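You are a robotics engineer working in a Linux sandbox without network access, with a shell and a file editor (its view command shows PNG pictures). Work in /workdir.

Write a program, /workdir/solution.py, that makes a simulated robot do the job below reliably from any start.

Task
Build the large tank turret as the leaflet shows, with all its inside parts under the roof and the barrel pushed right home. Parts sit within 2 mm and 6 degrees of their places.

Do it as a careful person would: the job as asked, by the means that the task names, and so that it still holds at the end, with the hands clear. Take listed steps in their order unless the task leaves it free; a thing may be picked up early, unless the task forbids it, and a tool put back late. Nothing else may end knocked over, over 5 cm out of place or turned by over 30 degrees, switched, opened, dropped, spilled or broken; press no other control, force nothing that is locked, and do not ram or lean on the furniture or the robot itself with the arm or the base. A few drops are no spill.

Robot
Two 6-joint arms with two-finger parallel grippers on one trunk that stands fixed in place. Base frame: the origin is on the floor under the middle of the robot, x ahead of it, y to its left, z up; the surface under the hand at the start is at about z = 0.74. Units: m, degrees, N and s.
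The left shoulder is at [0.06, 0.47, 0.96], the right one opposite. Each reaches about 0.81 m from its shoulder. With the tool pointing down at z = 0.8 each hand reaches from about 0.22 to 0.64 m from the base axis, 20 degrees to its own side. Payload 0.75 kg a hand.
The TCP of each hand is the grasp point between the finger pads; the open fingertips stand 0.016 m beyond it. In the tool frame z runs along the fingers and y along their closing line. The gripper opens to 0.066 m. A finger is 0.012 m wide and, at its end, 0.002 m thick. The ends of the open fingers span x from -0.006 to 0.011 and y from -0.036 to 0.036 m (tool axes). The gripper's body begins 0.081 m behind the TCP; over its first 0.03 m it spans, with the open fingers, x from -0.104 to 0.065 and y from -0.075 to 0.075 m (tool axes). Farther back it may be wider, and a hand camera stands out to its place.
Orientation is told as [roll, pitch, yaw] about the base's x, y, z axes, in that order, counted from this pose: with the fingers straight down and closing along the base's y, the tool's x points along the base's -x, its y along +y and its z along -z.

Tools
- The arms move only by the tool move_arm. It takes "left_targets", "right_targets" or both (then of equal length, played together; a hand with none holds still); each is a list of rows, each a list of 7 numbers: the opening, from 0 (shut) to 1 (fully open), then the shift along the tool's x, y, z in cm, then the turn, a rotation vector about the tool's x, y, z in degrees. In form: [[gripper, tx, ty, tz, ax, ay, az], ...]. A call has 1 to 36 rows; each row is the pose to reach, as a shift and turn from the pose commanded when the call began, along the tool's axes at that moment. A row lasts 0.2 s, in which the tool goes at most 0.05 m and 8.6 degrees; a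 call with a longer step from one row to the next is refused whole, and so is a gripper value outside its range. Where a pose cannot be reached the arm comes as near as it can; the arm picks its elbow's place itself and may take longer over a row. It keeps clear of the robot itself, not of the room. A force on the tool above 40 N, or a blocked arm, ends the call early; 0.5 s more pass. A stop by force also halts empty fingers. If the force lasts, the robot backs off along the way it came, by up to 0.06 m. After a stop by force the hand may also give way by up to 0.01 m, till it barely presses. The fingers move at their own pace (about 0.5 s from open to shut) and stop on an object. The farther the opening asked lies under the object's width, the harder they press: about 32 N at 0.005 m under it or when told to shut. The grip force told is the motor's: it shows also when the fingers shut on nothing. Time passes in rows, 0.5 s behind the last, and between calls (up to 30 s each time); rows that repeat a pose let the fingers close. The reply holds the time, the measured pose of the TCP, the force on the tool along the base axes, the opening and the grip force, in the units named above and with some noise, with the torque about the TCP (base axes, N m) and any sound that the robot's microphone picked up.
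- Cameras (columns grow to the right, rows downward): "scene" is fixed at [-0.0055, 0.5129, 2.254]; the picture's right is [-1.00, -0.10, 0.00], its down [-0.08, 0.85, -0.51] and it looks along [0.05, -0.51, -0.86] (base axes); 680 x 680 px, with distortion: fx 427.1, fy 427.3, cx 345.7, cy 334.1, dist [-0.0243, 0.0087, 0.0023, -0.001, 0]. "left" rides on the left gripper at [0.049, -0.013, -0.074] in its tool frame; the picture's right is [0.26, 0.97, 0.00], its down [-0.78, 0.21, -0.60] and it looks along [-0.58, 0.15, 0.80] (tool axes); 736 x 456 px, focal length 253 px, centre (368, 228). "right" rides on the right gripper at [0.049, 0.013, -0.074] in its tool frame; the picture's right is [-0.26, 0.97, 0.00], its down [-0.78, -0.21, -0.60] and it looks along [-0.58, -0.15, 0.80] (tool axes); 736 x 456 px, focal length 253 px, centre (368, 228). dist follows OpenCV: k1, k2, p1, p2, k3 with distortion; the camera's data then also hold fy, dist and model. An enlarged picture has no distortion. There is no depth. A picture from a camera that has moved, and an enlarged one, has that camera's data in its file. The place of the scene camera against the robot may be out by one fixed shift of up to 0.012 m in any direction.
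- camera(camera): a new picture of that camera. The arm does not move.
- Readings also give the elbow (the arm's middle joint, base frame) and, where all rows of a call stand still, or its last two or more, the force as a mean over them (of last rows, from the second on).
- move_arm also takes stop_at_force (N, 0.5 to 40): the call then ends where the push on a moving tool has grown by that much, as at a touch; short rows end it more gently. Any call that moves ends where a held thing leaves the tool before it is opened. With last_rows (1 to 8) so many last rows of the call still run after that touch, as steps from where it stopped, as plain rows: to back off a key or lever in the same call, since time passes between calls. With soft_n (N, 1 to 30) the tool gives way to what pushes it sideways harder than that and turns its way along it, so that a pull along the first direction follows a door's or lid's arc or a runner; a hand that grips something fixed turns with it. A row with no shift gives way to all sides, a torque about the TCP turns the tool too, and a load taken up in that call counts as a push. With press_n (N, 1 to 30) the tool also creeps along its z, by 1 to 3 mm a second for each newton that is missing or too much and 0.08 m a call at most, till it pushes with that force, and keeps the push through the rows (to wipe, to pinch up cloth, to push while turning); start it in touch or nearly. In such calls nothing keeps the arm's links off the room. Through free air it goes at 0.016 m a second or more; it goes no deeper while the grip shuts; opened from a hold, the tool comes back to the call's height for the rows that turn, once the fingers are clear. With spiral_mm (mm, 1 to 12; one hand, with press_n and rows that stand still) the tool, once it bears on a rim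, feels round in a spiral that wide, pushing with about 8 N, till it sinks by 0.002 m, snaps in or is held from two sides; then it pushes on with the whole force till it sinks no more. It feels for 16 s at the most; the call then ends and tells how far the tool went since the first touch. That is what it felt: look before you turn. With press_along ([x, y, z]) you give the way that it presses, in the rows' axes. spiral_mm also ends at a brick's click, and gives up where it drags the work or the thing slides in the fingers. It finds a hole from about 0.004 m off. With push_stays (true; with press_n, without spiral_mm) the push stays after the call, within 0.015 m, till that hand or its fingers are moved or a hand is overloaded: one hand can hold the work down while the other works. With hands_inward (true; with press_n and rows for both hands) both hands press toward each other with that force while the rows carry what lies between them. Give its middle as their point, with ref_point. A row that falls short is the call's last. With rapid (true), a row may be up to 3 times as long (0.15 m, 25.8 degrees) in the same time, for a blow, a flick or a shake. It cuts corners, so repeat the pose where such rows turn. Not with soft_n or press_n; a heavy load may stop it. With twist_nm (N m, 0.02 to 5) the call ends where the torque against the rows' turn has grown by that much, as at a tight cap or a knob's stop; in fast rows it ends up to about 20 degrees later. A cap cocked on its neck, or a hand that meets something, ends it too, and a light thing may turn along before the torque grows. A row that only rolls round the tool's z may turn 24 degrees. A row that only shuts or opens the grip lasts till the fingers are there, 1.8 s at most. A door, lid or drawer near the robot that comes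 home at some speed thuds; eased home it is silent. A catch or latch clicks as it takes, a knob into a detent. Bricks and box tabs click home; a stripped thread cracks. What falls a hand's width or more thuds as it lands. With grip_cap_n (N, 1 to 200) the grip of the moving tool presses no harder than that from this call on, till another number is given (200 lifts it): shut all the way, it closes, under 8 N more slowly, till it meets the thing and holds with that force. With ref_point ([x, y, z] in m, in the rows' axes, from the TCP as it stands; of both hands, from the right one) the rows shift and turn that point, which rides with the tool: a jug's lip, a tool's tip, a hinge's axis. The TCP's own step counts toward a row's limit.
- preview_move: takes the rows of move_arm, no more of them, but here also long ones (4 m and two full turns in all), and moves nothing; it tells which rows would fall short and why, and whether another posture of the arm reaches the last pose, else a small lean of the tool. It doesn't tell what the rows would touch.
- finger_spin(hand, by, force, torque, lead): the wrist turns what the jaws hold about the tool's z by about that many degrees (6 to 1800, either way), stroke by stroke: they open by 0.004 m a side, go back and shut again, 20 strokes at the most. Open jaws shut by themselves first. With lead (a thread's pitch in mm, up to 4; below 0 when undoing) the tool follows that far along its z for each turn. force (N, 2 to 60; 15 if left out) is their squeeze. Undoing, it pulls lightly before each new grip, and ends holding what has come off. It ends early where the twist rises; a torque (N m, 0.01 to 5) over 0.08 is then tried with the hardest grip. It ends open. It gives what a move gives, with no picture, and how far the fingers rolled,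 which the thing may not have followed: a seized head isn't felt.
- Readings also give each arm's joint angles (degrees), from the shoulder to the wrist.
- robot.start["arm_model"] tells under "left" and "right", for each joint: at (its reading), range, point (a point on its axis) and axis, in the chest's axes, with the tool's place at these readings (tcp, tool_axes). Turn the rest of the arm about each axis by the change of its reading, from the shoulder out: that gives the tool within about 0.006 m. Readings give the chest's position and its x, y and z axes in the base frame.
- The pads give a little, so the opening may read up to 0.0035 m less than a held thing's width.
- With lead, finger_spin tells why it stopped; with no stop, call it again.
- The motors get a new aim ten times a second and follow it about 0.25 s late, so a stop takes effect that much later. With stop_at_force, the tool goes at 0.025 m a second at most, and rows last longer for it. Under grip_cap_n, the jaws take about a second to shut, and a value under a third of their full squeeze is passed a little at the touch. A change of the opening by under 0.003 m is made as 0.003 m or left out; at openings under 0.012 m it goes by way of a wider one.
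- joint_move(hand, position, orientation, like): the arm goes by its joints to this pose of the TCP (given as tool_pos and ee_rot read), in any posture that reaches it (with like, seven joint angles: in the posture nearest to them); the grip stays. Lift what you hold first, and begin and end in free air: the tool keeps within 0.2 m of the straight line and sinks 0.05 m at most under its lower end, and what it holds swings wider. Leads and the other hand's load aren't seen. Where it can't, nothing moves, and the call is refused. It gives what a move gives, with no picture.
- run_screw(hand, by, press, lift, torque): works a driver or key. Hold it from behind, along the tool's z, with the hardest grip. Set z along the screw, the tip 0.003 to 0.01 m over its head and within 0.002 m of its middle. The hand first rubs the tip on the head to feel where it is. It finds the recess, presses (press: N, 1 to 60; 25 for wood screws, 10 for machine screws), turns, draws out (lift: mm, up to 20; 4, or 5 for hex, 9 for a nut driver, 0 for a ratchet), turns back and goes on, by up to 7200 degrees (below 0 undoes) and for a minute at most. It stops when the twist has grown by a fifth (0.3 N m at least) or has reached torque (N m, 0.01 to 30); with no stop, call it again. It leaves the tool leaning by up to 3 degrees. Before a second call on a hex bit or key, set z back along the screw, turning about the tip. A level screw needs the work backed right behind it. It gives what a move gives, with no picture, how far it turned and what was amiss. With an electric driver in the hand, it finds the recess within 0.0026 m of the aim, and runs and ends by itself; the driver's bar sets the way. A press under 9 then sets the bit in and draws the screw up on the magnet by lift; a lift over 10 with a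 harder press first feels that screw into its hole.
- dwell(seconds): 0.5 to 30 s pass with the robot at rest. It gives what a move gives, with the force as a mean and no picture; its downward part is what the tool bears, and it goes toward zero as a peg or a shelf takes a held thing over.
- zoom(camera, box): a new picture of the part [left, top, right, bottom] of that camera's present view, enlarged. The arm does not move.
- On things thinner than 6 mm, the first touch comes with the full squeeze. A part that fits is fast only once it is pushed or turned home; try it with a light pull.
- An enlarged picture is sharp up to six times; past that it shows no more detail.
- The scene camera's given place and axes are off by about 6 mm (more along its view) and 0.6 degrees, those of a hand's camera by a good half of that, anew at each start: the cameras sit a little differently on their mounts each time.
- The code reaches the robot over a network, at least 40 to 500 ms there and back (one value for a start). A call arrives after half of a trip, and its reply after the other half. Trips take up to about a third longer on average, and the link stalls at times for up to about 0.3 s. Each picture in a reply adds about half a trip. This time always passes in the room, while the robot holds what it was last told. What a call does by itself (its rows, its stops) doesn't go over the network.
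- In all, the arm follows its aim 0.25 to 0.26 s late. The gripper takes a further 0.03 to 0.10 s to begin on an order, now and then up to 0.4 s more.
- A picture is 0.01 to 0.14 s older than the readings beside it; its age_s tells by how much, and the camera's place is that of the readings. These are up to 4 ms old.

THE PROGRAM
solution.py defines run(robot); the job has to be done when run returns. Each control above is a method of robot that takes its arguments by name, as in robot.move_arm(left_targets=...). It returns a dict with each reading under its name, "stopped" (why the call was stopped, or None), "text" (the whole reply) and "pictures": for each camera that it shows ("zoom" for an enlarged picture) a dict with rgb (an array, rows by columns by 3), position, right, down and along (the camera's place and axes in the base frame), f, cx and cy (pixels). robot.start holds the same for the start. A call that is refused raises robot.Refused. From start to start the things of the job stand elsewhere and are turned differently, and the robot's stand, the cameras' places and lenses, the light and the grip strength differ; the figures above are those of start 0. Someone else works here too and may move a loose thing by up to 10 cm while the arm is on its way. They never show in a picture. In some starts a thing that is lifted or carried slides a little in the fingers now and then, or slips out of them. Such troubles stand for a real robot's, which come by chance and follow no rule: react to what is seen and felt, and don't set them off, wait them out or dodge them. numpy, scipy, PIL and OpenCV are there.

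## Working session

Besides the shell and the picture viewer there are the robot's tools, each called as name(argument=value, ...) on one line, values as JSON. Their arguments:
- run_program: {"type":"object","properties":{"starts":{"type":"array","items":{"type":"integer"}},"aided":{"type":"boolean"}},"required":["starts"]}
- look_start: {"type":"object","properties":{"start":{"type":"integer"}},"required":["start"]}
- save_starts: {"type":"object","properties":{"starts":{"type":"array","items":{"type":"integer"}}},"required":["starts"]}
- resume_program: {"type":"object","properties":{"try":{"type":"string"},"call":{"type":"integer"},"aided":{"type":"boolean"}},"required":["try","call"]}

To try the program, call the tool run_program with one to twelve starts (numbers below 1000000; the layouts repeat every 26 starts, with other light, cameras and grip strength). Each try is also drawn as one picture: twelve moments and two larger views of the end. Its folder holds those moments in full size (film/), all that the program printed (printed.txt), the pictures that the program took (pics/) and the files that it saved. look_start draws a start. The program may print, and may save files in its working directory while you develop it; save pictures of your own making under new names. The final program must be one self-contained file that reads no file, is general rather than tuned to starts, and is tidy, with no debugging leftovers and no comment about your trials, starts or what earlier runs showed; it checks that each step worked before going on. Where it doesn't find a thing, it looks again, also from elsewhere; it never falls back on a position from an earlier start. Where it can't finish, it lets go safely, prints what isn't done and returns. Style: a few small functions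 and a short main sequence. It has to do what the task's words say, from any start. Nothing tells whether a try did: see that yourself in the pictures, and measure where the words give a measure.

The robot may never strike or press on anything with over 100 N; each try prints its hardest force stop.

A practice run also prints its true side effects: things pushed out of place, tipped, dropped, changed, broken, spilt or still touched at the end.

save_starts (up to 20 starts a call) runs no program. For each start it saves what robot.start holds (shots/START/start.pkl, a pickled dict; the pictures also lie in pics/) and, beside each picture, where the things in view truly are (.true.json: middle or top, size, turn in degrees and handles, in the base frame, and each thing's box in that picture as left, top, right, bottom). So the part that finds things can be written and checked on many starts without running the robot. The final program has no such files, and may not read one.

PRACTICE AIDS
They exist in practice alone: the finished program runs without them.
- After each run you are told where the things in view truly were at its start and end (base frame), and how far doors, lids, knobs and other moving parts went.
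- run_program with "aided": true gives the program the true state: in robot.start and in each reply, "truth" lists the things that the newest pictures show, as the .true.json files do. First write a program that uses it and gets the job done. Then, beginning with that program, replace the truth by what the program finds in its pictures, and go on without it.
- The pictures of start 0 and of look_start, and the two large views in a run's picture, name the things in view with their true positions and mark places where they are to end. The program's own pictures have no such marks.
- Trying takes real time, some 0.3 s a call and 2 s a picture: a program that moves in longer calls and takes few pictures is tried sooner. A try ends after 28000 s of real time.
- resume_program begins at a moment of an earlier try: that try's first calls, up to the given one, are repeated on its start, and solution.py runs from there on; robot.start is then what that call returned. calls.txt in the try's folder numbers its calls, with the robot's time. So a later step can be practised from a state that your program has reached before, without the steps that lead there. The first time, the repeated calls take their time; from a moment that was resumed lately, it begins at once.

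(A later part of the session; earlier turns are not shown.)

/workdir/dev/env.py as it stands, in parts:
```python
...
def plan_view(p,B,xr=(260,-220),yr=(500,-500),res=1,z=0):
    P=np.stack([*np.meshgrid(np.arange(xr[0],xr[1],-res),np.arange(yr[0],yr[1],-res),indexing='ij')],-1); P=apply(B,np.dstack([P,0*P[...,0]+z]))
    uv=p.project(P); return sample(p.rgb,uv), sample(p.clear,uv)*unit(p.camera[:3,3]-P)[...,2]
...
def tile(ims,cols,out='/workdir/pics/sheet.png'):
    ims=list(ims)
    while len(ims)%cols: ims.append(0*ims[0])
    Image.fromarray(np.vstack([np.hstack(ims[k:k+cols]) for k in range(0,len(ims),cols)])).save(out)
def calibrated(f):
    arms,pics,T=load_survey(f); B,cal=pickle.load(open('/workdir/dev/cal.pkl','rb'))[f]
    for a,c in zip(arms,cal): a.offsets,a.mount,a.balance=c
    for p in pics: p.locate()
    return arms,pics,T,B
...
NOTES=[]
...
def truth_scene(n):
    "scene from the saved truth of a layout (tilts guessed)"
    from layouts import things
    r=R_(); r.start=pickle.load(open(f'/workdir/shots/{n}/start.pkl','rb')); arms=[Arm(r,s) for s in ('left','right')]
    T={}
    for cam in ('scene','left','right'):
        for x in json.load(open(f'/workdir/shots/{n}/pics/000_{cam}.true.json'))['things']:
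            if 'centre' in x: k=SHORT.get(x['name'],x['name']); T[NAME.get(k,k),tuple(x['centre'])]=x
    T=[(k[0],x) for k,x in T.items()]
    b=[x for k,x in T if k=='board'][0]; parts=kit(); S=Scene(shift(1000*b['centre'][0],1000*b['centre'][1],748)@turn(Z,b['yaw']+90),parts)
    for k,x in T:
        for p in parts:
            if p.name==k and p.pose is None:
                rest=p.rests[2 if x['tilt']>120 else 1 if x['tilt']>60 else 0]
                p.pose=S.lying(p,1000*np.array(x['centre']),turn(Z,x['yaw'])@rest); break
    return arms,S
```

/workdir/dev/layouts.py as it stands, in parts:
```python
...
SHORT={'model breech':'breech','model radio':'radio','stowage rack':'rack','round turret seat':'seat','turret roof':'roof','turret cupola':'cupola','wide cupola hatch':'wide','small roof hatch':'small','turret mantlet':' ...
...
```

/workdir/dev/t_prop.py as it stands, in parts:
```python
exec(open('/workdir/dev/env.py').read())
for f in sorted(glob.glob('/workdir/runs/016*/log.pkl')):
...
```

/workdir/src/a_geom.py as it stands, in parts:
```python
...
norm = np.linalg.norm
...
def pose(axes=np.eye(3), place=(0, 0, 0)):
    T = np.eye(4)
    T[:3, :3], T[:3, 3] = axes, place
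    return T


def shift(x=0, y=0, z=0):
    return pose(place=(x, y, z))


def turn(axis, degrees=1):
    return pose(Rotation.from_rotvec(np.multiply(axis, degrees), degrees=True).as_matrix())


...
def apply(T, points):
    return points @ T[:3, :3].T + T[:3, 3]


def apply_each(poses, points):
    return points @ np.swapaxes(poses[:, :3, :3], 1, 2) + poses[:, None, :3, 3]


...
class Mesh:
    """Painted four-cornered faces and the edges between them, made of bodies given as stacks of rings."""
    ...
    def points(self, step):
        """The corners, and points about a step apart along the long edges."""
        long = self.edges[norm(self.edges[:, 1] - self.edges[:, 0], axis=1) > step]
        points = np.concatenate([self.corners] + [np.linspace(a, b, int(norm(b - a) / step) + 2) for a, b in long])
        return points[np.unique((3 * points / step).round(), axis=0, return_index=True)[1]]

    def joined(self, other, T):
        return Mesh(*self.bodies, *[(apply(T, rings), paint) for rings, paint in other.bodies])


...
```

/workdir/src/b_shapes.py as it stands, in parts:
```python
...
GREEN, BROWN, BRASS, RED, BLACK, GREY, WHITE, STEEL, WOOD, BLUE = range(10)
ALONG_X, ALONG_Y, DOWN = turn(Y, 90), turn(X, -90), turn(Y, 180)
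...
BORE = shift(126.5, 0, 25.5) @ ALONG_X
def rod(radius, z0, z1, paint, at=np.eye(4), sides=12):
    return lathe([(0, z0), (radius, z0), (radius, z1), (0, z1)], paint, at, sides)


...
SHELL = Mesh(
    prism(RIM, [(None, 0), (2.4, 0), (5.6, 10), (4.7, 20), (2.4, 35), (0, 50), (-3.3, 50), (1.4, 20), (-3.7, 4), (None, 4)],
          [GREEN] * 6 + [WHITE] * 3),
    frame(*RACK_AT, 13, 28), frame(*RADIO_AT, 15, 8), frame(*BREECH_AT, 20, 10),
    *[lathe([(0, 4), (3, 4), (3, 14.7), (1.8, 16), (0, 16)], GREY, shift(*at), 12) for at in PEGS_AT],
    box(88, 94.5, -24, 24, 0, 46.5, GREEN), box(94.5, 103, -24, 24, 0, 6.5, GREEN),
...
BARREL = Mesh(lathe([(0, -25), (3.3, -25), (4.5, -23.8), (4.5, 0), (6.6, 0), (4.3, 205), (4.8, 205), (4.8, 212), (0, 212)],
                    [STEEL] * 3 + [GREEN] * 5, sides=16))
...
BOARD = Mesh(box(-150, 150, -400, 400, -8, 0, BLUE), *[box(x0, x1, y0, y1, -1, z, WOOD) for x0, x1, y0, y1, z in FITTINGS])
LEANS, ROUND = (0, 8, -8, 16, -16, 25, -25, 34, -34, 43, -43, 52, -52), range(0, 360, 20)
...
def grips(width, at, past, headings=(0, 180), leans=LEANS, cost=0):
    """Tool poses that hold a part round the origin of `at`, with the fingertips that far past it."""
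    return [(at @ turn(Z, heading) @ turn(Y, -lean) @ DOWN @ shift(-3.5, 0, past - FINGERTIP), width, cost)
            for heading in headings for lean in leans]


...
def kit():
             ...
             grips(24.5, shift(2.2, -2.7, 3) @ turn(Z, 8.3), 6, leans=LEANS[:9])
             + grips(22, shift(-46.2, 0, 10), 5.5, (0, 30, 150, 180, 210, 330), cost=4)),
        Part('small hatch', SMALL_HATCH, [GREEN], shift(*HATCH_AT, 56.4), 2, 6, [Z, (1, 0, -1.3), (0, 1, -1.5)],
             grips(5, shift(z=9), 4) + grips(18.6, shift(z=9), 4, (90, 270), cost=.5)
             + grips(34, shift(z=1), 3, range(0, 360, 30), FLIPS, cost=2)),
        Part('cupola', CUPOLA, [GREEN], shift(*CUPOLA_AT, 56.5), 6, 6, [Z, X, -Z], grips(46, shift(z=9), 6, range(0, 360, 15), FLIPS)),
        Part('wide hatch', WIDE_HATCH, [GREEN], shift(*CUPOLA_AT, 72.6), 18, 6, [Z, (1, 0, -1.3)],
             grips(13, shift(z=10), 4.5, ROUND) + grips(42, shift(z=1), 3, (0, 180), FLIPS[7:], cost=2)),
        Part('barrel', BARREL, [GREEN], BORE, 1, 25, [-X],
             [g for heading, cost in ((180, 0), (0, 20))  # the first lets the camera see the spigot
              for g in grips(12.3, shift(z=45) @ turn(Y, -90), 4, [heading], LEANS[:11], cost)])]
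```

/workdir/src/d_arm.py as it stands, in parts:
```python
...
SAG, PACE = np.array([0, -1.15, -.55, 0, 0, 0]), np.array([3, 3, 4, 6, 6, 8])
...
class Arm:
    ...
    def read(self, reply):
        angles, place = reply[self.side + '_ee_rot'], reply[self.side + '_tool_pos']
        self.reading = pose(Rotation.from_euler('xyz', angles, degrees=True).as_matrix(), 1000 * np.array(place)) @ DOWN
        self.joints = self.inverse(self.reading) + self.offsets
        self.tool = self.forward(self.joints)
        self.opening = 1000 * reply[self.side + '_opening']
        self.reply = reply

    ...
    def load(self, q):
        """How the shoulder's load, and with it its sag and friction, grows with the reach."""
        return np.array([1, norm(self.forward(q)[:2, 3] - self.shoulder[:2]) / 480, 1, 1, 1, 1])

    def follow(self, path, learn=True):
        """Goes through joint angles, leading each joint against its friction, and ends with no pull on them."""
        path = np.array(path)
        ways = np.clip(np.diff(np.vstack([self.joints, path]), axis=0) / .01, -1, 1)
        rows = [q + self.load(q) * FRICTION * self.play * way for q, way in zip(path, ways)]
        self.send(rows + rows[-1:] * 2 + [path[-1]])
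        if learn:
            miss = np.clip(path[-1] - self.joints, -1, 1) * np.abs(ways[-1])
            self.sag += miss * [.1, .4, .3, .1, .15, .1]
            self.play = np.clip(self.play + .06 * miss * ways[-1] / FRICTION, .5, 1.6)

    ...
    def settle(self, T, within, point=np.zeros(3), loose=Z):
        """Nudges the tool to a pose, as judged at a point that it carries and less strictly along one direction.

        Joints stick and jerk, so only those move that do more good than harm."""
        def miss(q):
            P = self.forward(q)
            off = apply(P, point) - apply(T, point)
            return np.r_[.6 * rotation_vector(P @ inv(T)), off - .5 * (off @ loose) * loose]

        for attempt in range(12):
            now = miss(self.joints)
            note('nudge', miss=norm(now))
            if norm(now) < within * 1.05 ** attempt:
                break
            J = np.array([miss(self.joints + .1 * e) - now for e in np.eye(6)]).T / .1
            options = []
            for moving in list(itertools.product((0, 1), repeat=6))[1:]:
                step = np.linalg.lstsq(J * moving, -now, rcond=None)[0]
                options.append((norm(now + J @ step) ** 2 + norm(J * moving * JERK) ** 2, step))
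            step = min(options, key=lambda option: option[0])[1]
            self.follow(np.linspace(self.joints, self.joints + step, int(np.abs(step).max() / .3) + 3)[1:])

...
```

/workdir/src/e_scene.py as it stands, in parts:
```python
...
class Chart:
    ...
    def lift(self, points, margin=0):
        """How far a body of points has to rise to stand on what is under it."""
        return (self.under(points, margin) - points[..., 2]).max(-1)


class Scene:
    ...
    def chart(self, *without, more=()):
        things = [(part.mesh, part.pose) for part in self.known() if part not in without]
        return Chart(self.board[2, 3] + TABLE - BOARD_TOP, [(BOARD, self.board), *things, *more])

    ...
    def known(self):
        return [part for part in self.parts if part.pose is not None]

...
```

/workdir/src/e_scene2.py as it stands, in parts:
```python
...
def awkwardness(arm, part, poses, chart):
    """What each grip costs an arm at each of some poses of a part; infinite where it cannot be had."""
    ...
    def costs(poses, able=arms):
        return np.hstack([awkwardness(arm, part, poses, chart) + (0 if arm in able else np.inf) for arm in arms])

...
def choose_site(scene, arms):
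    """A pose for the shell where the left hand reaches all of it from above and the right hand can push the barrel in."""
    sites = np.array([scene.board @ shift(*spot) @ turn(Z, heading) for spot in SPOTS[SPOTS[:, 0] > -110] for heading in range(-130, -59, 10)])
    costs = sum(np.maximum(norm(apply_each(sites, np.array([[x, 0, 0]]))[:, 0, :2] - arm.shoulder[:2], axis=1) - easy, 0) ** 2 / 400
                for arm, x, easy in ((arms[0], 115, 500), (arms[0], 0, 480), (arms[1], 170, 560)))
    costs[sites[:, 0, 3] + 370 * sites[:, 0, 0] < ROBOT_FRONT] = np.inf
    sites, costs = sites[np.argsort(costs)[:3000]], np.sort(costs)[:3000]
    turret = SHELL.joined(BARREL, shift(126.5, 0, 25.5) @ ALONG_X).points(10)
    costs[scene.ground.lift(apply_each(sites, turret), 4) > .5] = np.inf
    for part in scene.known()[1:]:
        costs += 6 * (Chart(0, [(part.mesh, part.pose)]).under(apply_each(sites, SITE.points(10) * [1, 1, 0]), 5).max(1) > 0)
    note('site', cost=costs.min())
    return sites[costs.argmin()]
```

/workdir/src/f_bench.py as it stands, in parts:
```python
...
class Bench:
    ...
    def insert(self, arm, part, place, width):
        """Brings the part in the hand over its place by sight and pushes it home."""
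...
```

```bash
cd /workdir && python3 - <<'E'
s=open('src/b_shapes.py').read()
s=s.replace("""BORE, 1, 25, [-X],
             [g for heading, cost in ((180, 0), (0, 20))  # the first lets the camera see the spigot
              for g in grips(12.3, shift(z=45) @ turn(Y, -90), 4, [heading], LEANS[:11], cost)])]""",
"""BORE, 36, 25, [-X],
             [g for heading, cost in ((180, 0), (0, 20)) for a in range(-30, 31, 10)  # the first heading shows the spigot
              for g in grips(12.3, shift(z=45) @ turn(Z, a) @ turn(Y, -90), 4, [heading], LEANS[:11], cost)])]""")
open('src/b_shapes.py','w').write(s)

s=open('src/d_arm.py').read()
s=s.replace("""            self.sag += miss * [.1, .4, .3, .1, .15, .1]
""","""            self.sag = np.clip(self.sag + miss * [.1, .4, .3, .1, .15, .1], SAG - .6, SAG + .6)
""")
s=s.replace("""            if norm(now) < within * 1.05 ** attempt:
                break
""","""            if norm(now) < within * 1.05 ** attempt or (attempt > 2 and norm(now) > 3):
                break
""")
open('src/d_arm.py','w').write(s)

s=open('src/e_scene2.py').read()
s=s.replace("""    turret = SHELL.joined(BARREL, shift(126.5, 0, 25.5) @ ALONG_X).points(10)
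    costs[scene.ground.lift(apply_each(sites, turret), 4) > .5] = np.inf
    for part in scene.known()[1:]:
        costs += 6 * (""","""    turret = SHELL.joined(Mesh(rod(14, 0, 255, GREEN)), BORE).points(10)
    costs[scene.ground.lift(apply_each(sites, turret), 4) > .5] = np.inf
    for part in scene.known()[1:]:
        costs += max(6, part.mesh.radius / 3) * (""")
open('src/e_scene2.py','w').write(s)

s=open('dev/env.py').read()
s=s.replace("rest=p.rests[2 if","rest=p.rests[0 if k=='barrel' else 2 if")
open('dev/env.py','w').write(s)
E
(python3 dev/t_plan.py 0 2 3 5 13 19 20 > /tmp/a.txt 2>&1 & python3 dev/t_plan.py 21 22 23 24 25 18 14 > /tmp/b.txt 2>&1; wait); cat /tmp/a.txt /tmp/b.txt
```

```text
0 board [535. -50.] site [435. 170.] -120 cost 13.9 | clear radio L0>0/w16; clear seat L0>0/w22; shell L35>35/w6(10) L9>9/w6; rack L16>16/w56(8); radio L16>16/w30; seat R16>16/w22(8) L8>8/w22; seat L0>0/w22; breec L8>8/w24; mantl R16>16/w22(9) L16>0/w22; roof L16>16/w24; small R16>16/w5(9) L16>16/w5; cupol R16>16/w46(8) L16>16/w46; wide  R16>16/w13(8) L16>16/w13; barre R8>8/w12; 31 s
2 board [485.  50.] site [385. 190.] -110 cost 0.1 | shell L12>12/w6; rack L0>0/w26; radio L16>16/w30; seat L0>0/w22; seat R8>8/w22(7) L8>8/w22; breec L8>8/w24; mantl R16>16/w22(8) L16>0/w22; roof L0>0/w24; small R16>16/w5 L8>8/w5; cupol R16>16/w46(8) L16>16/w46; wide  R8>8/w13 L8>8/w13; barre R8>8/w12; 25 s
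3 board [485.   0.] site [435. 190.] -110 cost 9.0 | clear seat L0>0/w22; shell L12>12/w6; rack L0>0/w26; radio L16>16/w30; seat L0>0/w22; seat L8>8/w22; breec L0>0/w24; mantl R27>27/w22(9) L16>0/w22; roof L0>0/w24; small R16>16/w19(9) L16>16/w5; cupol R8>8/w46(8) L16>16/w46; wide  R16>16/w13(7) L16>16/w13; barre R31>13/w12; 24 s
5 board [485.  50.] site [385. 110.] -110 cost 11.9 | clear seat L0>0/w22; shell L12>12/w6; rack L38>52/w56(14) L0>0/w26; radio L16>16/w30; seat L36>23/w22(18) L36>43/w22 L8>8/w22; seat L0>0/w22; breec L0>0/w24; mantl R19>19/w22(15) L16>0/w22; roof L0>0/w24; small R16>16/w19(9) L16>16/w5; cupol R16>16/w46(10) L16>16/w46; wide  R16>16/w13(9) L16>16/w13; barre R8>8/w12; 28 s
13 board [435. -50.] site [435. 180.] -120 cost 31.5 | clear roof FAIL!!!; shell L12>12/w6; rack L8>8/w26; radio L16>16/w30; seat L8>8/w22; seat FAIL!!!; breec L8>8/w24; mantl R8>8/w22(7) L16>0/w22; roof FAIL!!!; small R8>8/w5 L0>0/w5; cupol R8>8/w46 L0>0/w46; wide  R0>0/w13 L8>8/w13; barre R13>8/w12; 26 s
19 board [535. 100.] site [435. 230.] -120 cost 41.8 | clear rack L0>0/w26; clear seat L0>0/w22; clear breech L0>0/w24; shell L12>12/w6; rack L0>0/w26; radio L16>16/w30; seat L8>8/w22; seat L8>8/w22; breec L0>0/w24; mantl FAIL!!!; roof L16>16/w24; small R8>8/w19(11) L25>25/w5; cupol R8>8/w46(9) L25>25/w46; wide  R8>8/w13(8) L25>25/w13; barre R16>16/w12; 30 s
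20 board [485. -50.] site [385. 180.] -110 cost 14.0 | clear breech L0>0/w24; shell L18>18/w6; rack L8>8/w26; radio L16>16/w30; seat L0>0/w22; seat R16>16/w22(7) L8>8/w22; breec L0>0/w24; mantl R0>0/w22(8) L16>0/w22; roof L0>0/w24; small R8>8/w5 L8>8/w5; cupol R8>8/w46(7) L0>0/w46; wide  R8>8/w13 L8>8/w13; barre R13>8/w12; 30 s
21 board [435.   0.] site [385. 170.] -110 cost 0.0 | shell L9>9/w6; rack L8>8/w26; radio L16>16/w30; seat L0>0/w22; seat L8>8/w22; breec L0>0/w24; mantl R9>9/w22(7) L16>0/w22; roof L0>0/w24; small R8>8/w5 L8>8/w5; cupol R8>8/w46 L0>0/w46; wide  R8>8/w13 L8>8/w13; barre R13>8/w12; 25 s
22 board [485. -50.] site [435. 130.] -120 cost 17.6 | clear rack L8>8/w26; shell L26>26/w6; rack L8>8/w26; radio L16>16/w30; seat R8>8/w22 L8>8/w22; seat L0>0/w22; breec FAIL!!!; mantl R9>9/w22(8) L16>0/w22; roof L0>0/w24; small R16>16/w5(7) L8>8/w5; cupol R34>56/w46(17) L49>43/w46; wide  FAIL!!!; barre R8>8/w12; 28 s
23 board [485. -50.] site [385. 140.] -110 cost 20.0 | clear rack L0>0/w26; clear radio L8>8/w30; shell L18>18/w6; rack L0>0/w26; radio L16>16/w30; seat R16>16/w22(8) L8>8/w22; seat L16>16/w22; breec L8>8/w24; mantl L24>8/w22; roof L0>0/w24; small R16>16/w19(9) L16>16/w5; cupol R8>8/w46(8) L16>16/w46; wide  R8>8/w13(7) L16>16/w13; barre R0>0/w12; 27 s
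24 board [485.   0.] site [385. 130.] -110 cost 23.7 | clear radio L0>0/w30; clear breech L0>0/w24; shell L18>18/w6; rack L0>0/w26; radio L16>16/w30; seat R16>16/w22(8) L8>8/w22; seat L0>0/w22; breec L0>0/w24; mantl R16>16/w22(9) L16>0/w22; roof L0>0/w24; small R16>16/w5(8) L16>16/w5; cupol R16>16/w46(8) L16>16/w46; wide  R16>16/w13(8) L16>16/w13; barre R8>8/w12; 29 s
25 board [435.  50.] site [355. 200.] -90 cost 7.1 | clear seat L0>0/w22; shell L9>9/w6; rack R8>8/w26(10) L8>8/w26; radio L16>16/w30; seat L27>27/w22(14) L45>34/w22; seat L8>8/w22; breec L8>8/w24; mantl R8>8/w22(8) L24>8/w22; roof L0>0/w24; small R8>8/w5 L8>8/w5; cupol R8>8/w46 L0>0/w46; wide  R8>8/w13 L8>8/w13; barre R8>13/w12; 29 s
18 board [485.   0.] site [385. 180.] -110 cost 11.4 | clear rack L0>0/w26; shell L12>12/w6; rack L0>0/w26; radio L16>16/w30; seat L0>0/w22; seat ?; breec L0>0/w24; mantl L9>9/w22(7) L16>0/w22; roof L0>0/w24; small R8>8/w5 L8>8/w5; cupol R8>8/w46(7) L0>0/w46; wide  R8>8/w13 L8>8/w13; barre R8>8/w12; 27 s
14 board [485.   0.] site [385. 180.] -110 cost 11.4 | clear rack L0>0/w26; shell L12>12/w6; rack L0>0/w26; radio L16>16/w30; seat L0>0/w22; seat L34>34/w22; breec L0>0/w24; mantl R16>16/w22(8) L16>0/w22; roof L0>0/w24; small R8>8/w5 L8>8/w5; cupol R8>8/w46(7) L0>0/w46; wide  R8>8/w13 L8>8/w13; barre R10>0/w12; 28 s
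```

```bash
cd /workdir && sed -i 's/Mesh(rod(14, 0, 255, GREEN))/Mesh(rod(9, 0, 255, GREEN))/' src/e_scene2.py && cat > dev/t_site.py <<'E'
from env import *
ims=[]
def draw(S,arms,site,n):
    im=np.full((420,1000,3),230,'u1'); P=lambda p:np.c_[500-p[:,1],720-p[:,0]].astype('i4')
    def poly(pts,c,t=-1):
        h=cv2.convexHull(P(pts)); cv2.fillConvexPoly(im,h,c) if t<0 else cv2.polylines(im,[h],True,c,t)
    for b,(r,_) in enumerate(BOARD.bodies): poly(apply(S.board,r.reshape(-1,3)),(150,180,220) if b==0 else (200,160,90))
    for p in S.known(): poly(apply(p.pose,p.mesh.corners),(60,110,60)); cv2.putText(im,p.name[:3],tuple(P(apply(p.pose,p.mesh.middle)[None])[0]),0,.5,(0,0,0))
    poly(apply(site,SHELL.corners),(255,0,0),2); poly(apply(site@BORE,BARREL.corners),(255,0,0),1)
    for a in arms: cv2.circle(im,tuple(P(a.shoulder[None])[0]),560,(0,0,255))
    cv2.putText(im,f"{n} cost {NOTES[-1][1]['cost']:.1f}",(5,20),0,.7,(0,0,0),2)
    return cv2.resize(im[:,:],None,fx=.7,fy=.7,interpolation=cv2.INTER_AREA)
for n in map(int,sys.argv[1:]):
    arms,S=truth_scene(n); site=choose_site(S,arms); ims.append(draw(S,arms,site,n))
tile(ims,2)
E
sed -i 's/im=np.full((420,1000,3)/im=np.full((480,1000,3)/' dev/t_site.py; python3 dev/t_site.py 0 5 13 19 22 23 24 25
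```

```text
(no output)
```

View /workdir/pics/sheet.png

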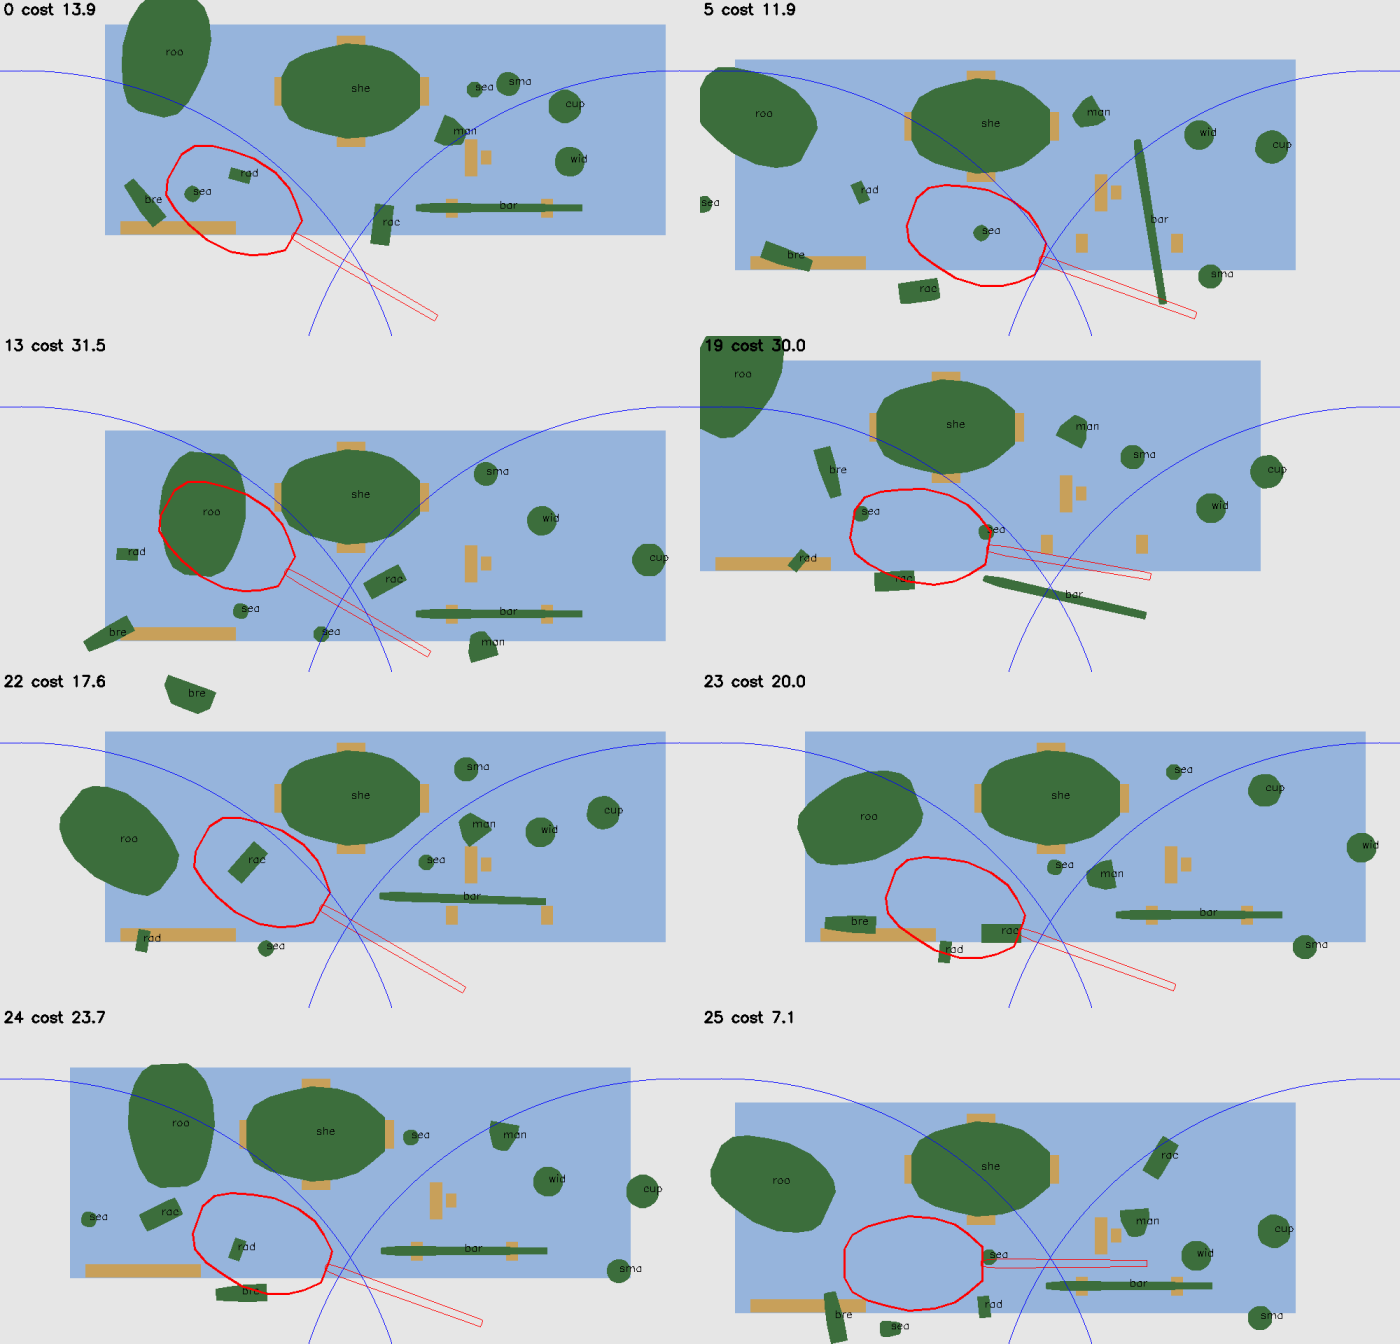

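```bash
cd /workdir && python3 - <<'E'
import sys; sys.path.insert(0,'dev')
from env import *
for n in range(26):
    T={}
    for cam in ('scene','left','right'):
        for x in json.load(open(f'/workdir/shots/{n}/pics/000_{cam}.true.json'))['things']:
            if 'centre' in x: k=SHORT.get(x['name'],x['name']); T[k,tuple(x['centre'])]=x
    b=[x for (k,_),x in T.items() if k=='board'][0]['centre']
    out=[f"{k}({round(1000*(x['centre'][0]-b[0]))},{round(1000*(x['centre'][1]-b[1]))}) t{x['tilt']} y{x['yaw']:.0f} z{round(1000*x['foot_top_z'][0])}" for (k,_),x in T.items() if k in('rack','radio','seat','breech','mantlet','roof','small','cupola','wide') and (x['tilt']>20 or (x['tilt']>2 and k=='roof'))]
    print(n,b[:2],'; '.join(out))
E
```

```text
0 [0.535, -0.05] 
1 [0.435, 0.0] small(-160,-351) t27 y9 z737
2 [0.485, 0.05] small(-103,-407) t35 y101 z736
3 [0.485, 0.0] 
4 [0.435, -0.05] 
5 [0.485, 0.05] rack(-181,137) t90 y8 z740; seat(-58,449) t138 y106 z737; small(-160,-279) t25 y31 z735
6 [0.535, 0.05] seat(-166,-14) t79 y-74 z733
7 [0.485, 0.0] roof(126,361) t5 y104 z738
8 [0.485, 0.0] 
9 [0.485, 0.0] 
10 [0.435, 0.05] seat(-172,287) t79 y-96 z735; small(-159,-324) t27 y-155 z735
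11 [0.535, 0.15] 
12 [0.535, 0.0] small(-157,-270) t35 y-86 z736
13 [0.435, -0.05] 
14 [0.485, 0.0] 
15 [0.535, -0.05] 
16 [0.535, -0.05] wide(-35,-409) t27 y121 z733
17 [0.485, 0.0] small(-160,-258) t26 y-58 z735
18 [0.485, 0.0] radio(-161,294) t21 y-42 z740
19 [0.535, 0.1] rack(-165,122) t24 y4 z740; roof(127,352) t5 y-25 z738
20 [0.485, -0.05] small(-158,-168) t30 y-105 z735
21 [0.435, 0.0] small(-159,-233) t29 y143 z734
22 [0.485, -0.05] breech(201,282) t90 y69 z737
23 [0.485, -0.05] small(-158,-314) t29 y46 z734
24 [0.485, 0.0] 
25 [0.435, 0.05] breech(-157,258) t29 y11 z733; seat(-173,178) t79 y-89 z735; small(-158,-350) t32 y116 z734
```

```bash
cd /workdir && python3 - <<'E'
import sys; sys.path.insert(0,'dev')
from env import *
arms,S=truth_scene(22); site=choose_site(S,arms)
for p in S.parts: print(p.name,apply(p.pose,p.mesh.middle).round(),p.pose[2,:3].round(2))
shell=S.parts[0]; shell.pose=site
for p in S.parts[1:]:
    ch=S.chart(p)
    g=awkwardness(arms[0],p,site@p.places,ch); st=[awkwardness(a,p,p.pose[None],ch) for a in arms]
    print(p.name,'goal',g.min().round(1),'start',[s.min().round(1) for s in st])
    shell.mesh=shell.mesh.joined(p.mesh,p.places[0]); S.parts.remove(p)
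E
```

```text
shell [540.  -1. 773.] [0. 0. 1.]
rack [448. 146. 763.] [0. 0. 1.]
radio [336. 296. 762.] [0. 0. 1.]
seat [ 448. -109.  761.] [0. 0. 1.]
seat [325. 120. 753.] [0. 0. 1.]
breech [686. 232. 752.] [0. 1. 0.]
mantlet [ 499. -174.  763.] [-0.27  0.    0.96]
roof [478. 329. 760.] [0. 0. 1.]
small hatch [ 581. -166.  757.] [0. 0. 1.]
cupola [ 519. -362.  759.] [0. 0. 1.]
wide hatch [ 491. -272.  758.] [0. 0. 1.]
barrel [ 396. -161.  755.] [-1.  0.  0.]
rack goal 2.4 start [np.float64(0.5), np.float64(inf)]
radio goal 1.2 start [np.float64(0.4), np.float64(inf)]
seat goal 0.6 start [np.float64(3.1), np.float64(0.6)]
seat goal 0.4 start [np.float64(0.4), np.float64(1.8)]
breech goal 0.5 start [np.float64(7.5), np.float64(inf)]
mantlet goal 1.2 start [np.float64(inf), np.float64(0.6)]
roof goal 0.4 start [np.float64(0.4), np.float64(inf)]
small hatch goal 0.4 start [np.float64(inf), np.float64(1.1)]
cupola goal 0.5 start [np.float64(inf), np.float64(0.4)]
wide hatch goal 0.5 start [np.float64(inf), np.float64(0.4)]
barrel goal 0.7 start [np.float64(inf), np.float64(1.0)]
```

```bash
cd /workdir && python3 - <<'E'
import sys; sys.path.insert(0,'dev')
from env import *
ims=[]
for n in (1,13,5,22,6,19):
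    arms,pics,T,B=calibrated(f'/workdir/runs/016_start{n}/log.pkl') if f'/workdir/runs/016_start{n}/log.pkl' in pickle.load(open('dev/cal.pkl','rb')) else calibrated([k for k in pickle.load(open('dev/cal.pkl','rb')) if f'016_start{n}/' in k][0])
    acc=0;w=1e-6
    for p in pics:
        im,s=plan_view(p,B,(330,-330),(700,-700),2,-8); s=s.clip(0)**12; acc=acc+im*s[...,None]; w=w+s
    im=(acc/w[...,None]).astype('u1'); cv2.putText(im,f'{n} x={B[0,3]:.0f}',(5,20),0,.6,(255,0,0),2)
    for x in (-150,-200,-250): cv2.line(im,(0,(330-x)//2),(20,(330-x)//2),(255,0,0))
    ims.append(im)
tile(ims,2)
E
```

```text
(no output)
```

View /workdir/pics/sheet.png

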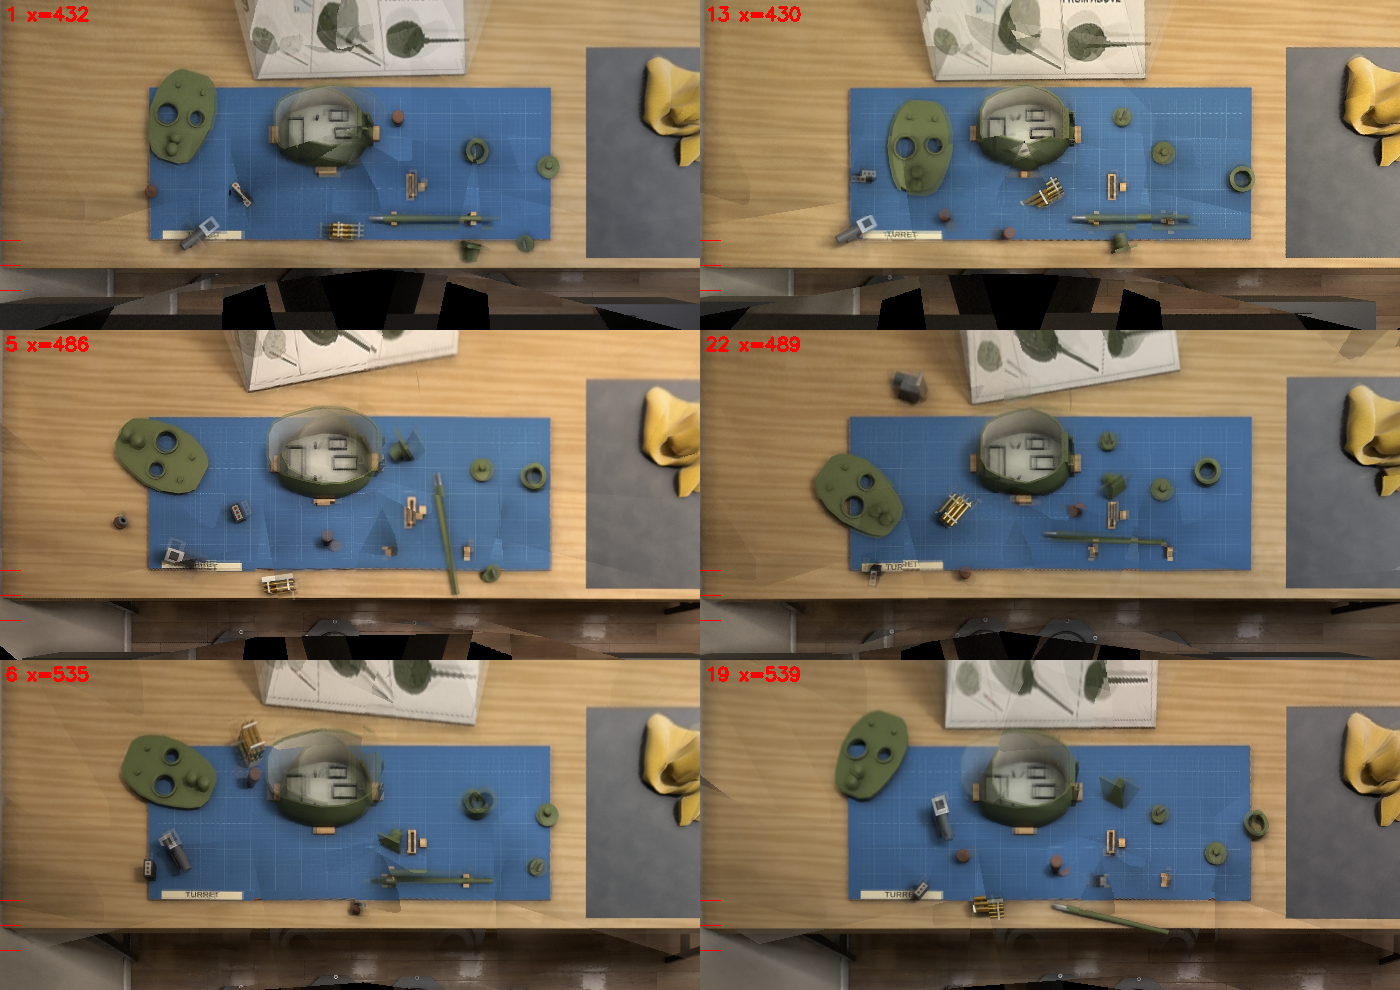

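```bash
cd /workdir && python3 - <<'E'
import sys; sys.path.insert(0,'dev')
from env import *
for n in range(26):
    T={}
    for cam in ('scene','left','right'):
        for x in json.load(open(f'/workdir/shots/{n}/pics/000_{cam}.true.json'))['things']:
            if 'centre' in x: T[x['name']]=x
    b=T['turret project board']['centre']; l=T.get('turret leaflet')
    far=max((round(1000*(x['centre'][0]-b[0])),round(1000*(x['centre'][1]-b[1])),k[-8:]) for k,x in T.items() if abs(x['centre'][1]-b[1])<.3 and 'leaf' not in k and x['centre'][0]>.2 and 'shell' not in k)
    print(n,l and ((1000*(np.array(l['centre'])-b)).round()[:2],l['size'],l['yaw'],l['tilt'],l['foot_top_z']),far)
E
```

```text
0 None (65, -176, 'of hatch')
1 (array([269., -19.]), [0.42, 0.193, 0.265], -89.0, 0, [0.74, 1.005]) (80, -96, 'ret seat')
2 None (71, -192, ' mantlet')
3 None (146, 194, 'el radio')
4 (array([324., 121.]), [0.42, 0.193, 0.265], -101.0, 0, [0.74, 1.005]) (69, -128, 'age rack')
5 None (71, -102, ' mantlet')
6 None (135, 205, 'age rack')
7 None (93, 187, 'el radio')
8 None (142, 181, 'el radio')
9 None (29, -173, ' mantlet')
10 (array([303.,  11.]), [0.42, 0.193, 0.265], -96.0, 0, [0.74, 1.005]) (115, 199, 'l breech')
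11 None (0, 0, 'ct board')
12 None (108, 201, 'age rack')
13 (array([263.,  20.]), [0.42, 0.193, 0.265], -90.0, 0, [0.74, 1.005]) (88, -144, 'of hatch')
14 None (47, 207, 'el radio')
15 None (56, -193, 'ret seat')
16 None (82, -190, ' mantlet')
17 None (0, 0, 'ct board')
18 None (49, -290, 't cupola')
19 None (52, -136, ' mantlet')
20 None (95, -109, 'ret seat')
21 None (40, -232, 't cupola')
22 None (201, 282, 'l breech')
23 None (66, -257, 't cupola')
24 None (67, 255, 'ret roof')
25 (array([317.,  36.]), [0.42, 0.193, 0.265], -103.0, 0, [0.74, 1.005]) (71, -208, 'age rack')
```

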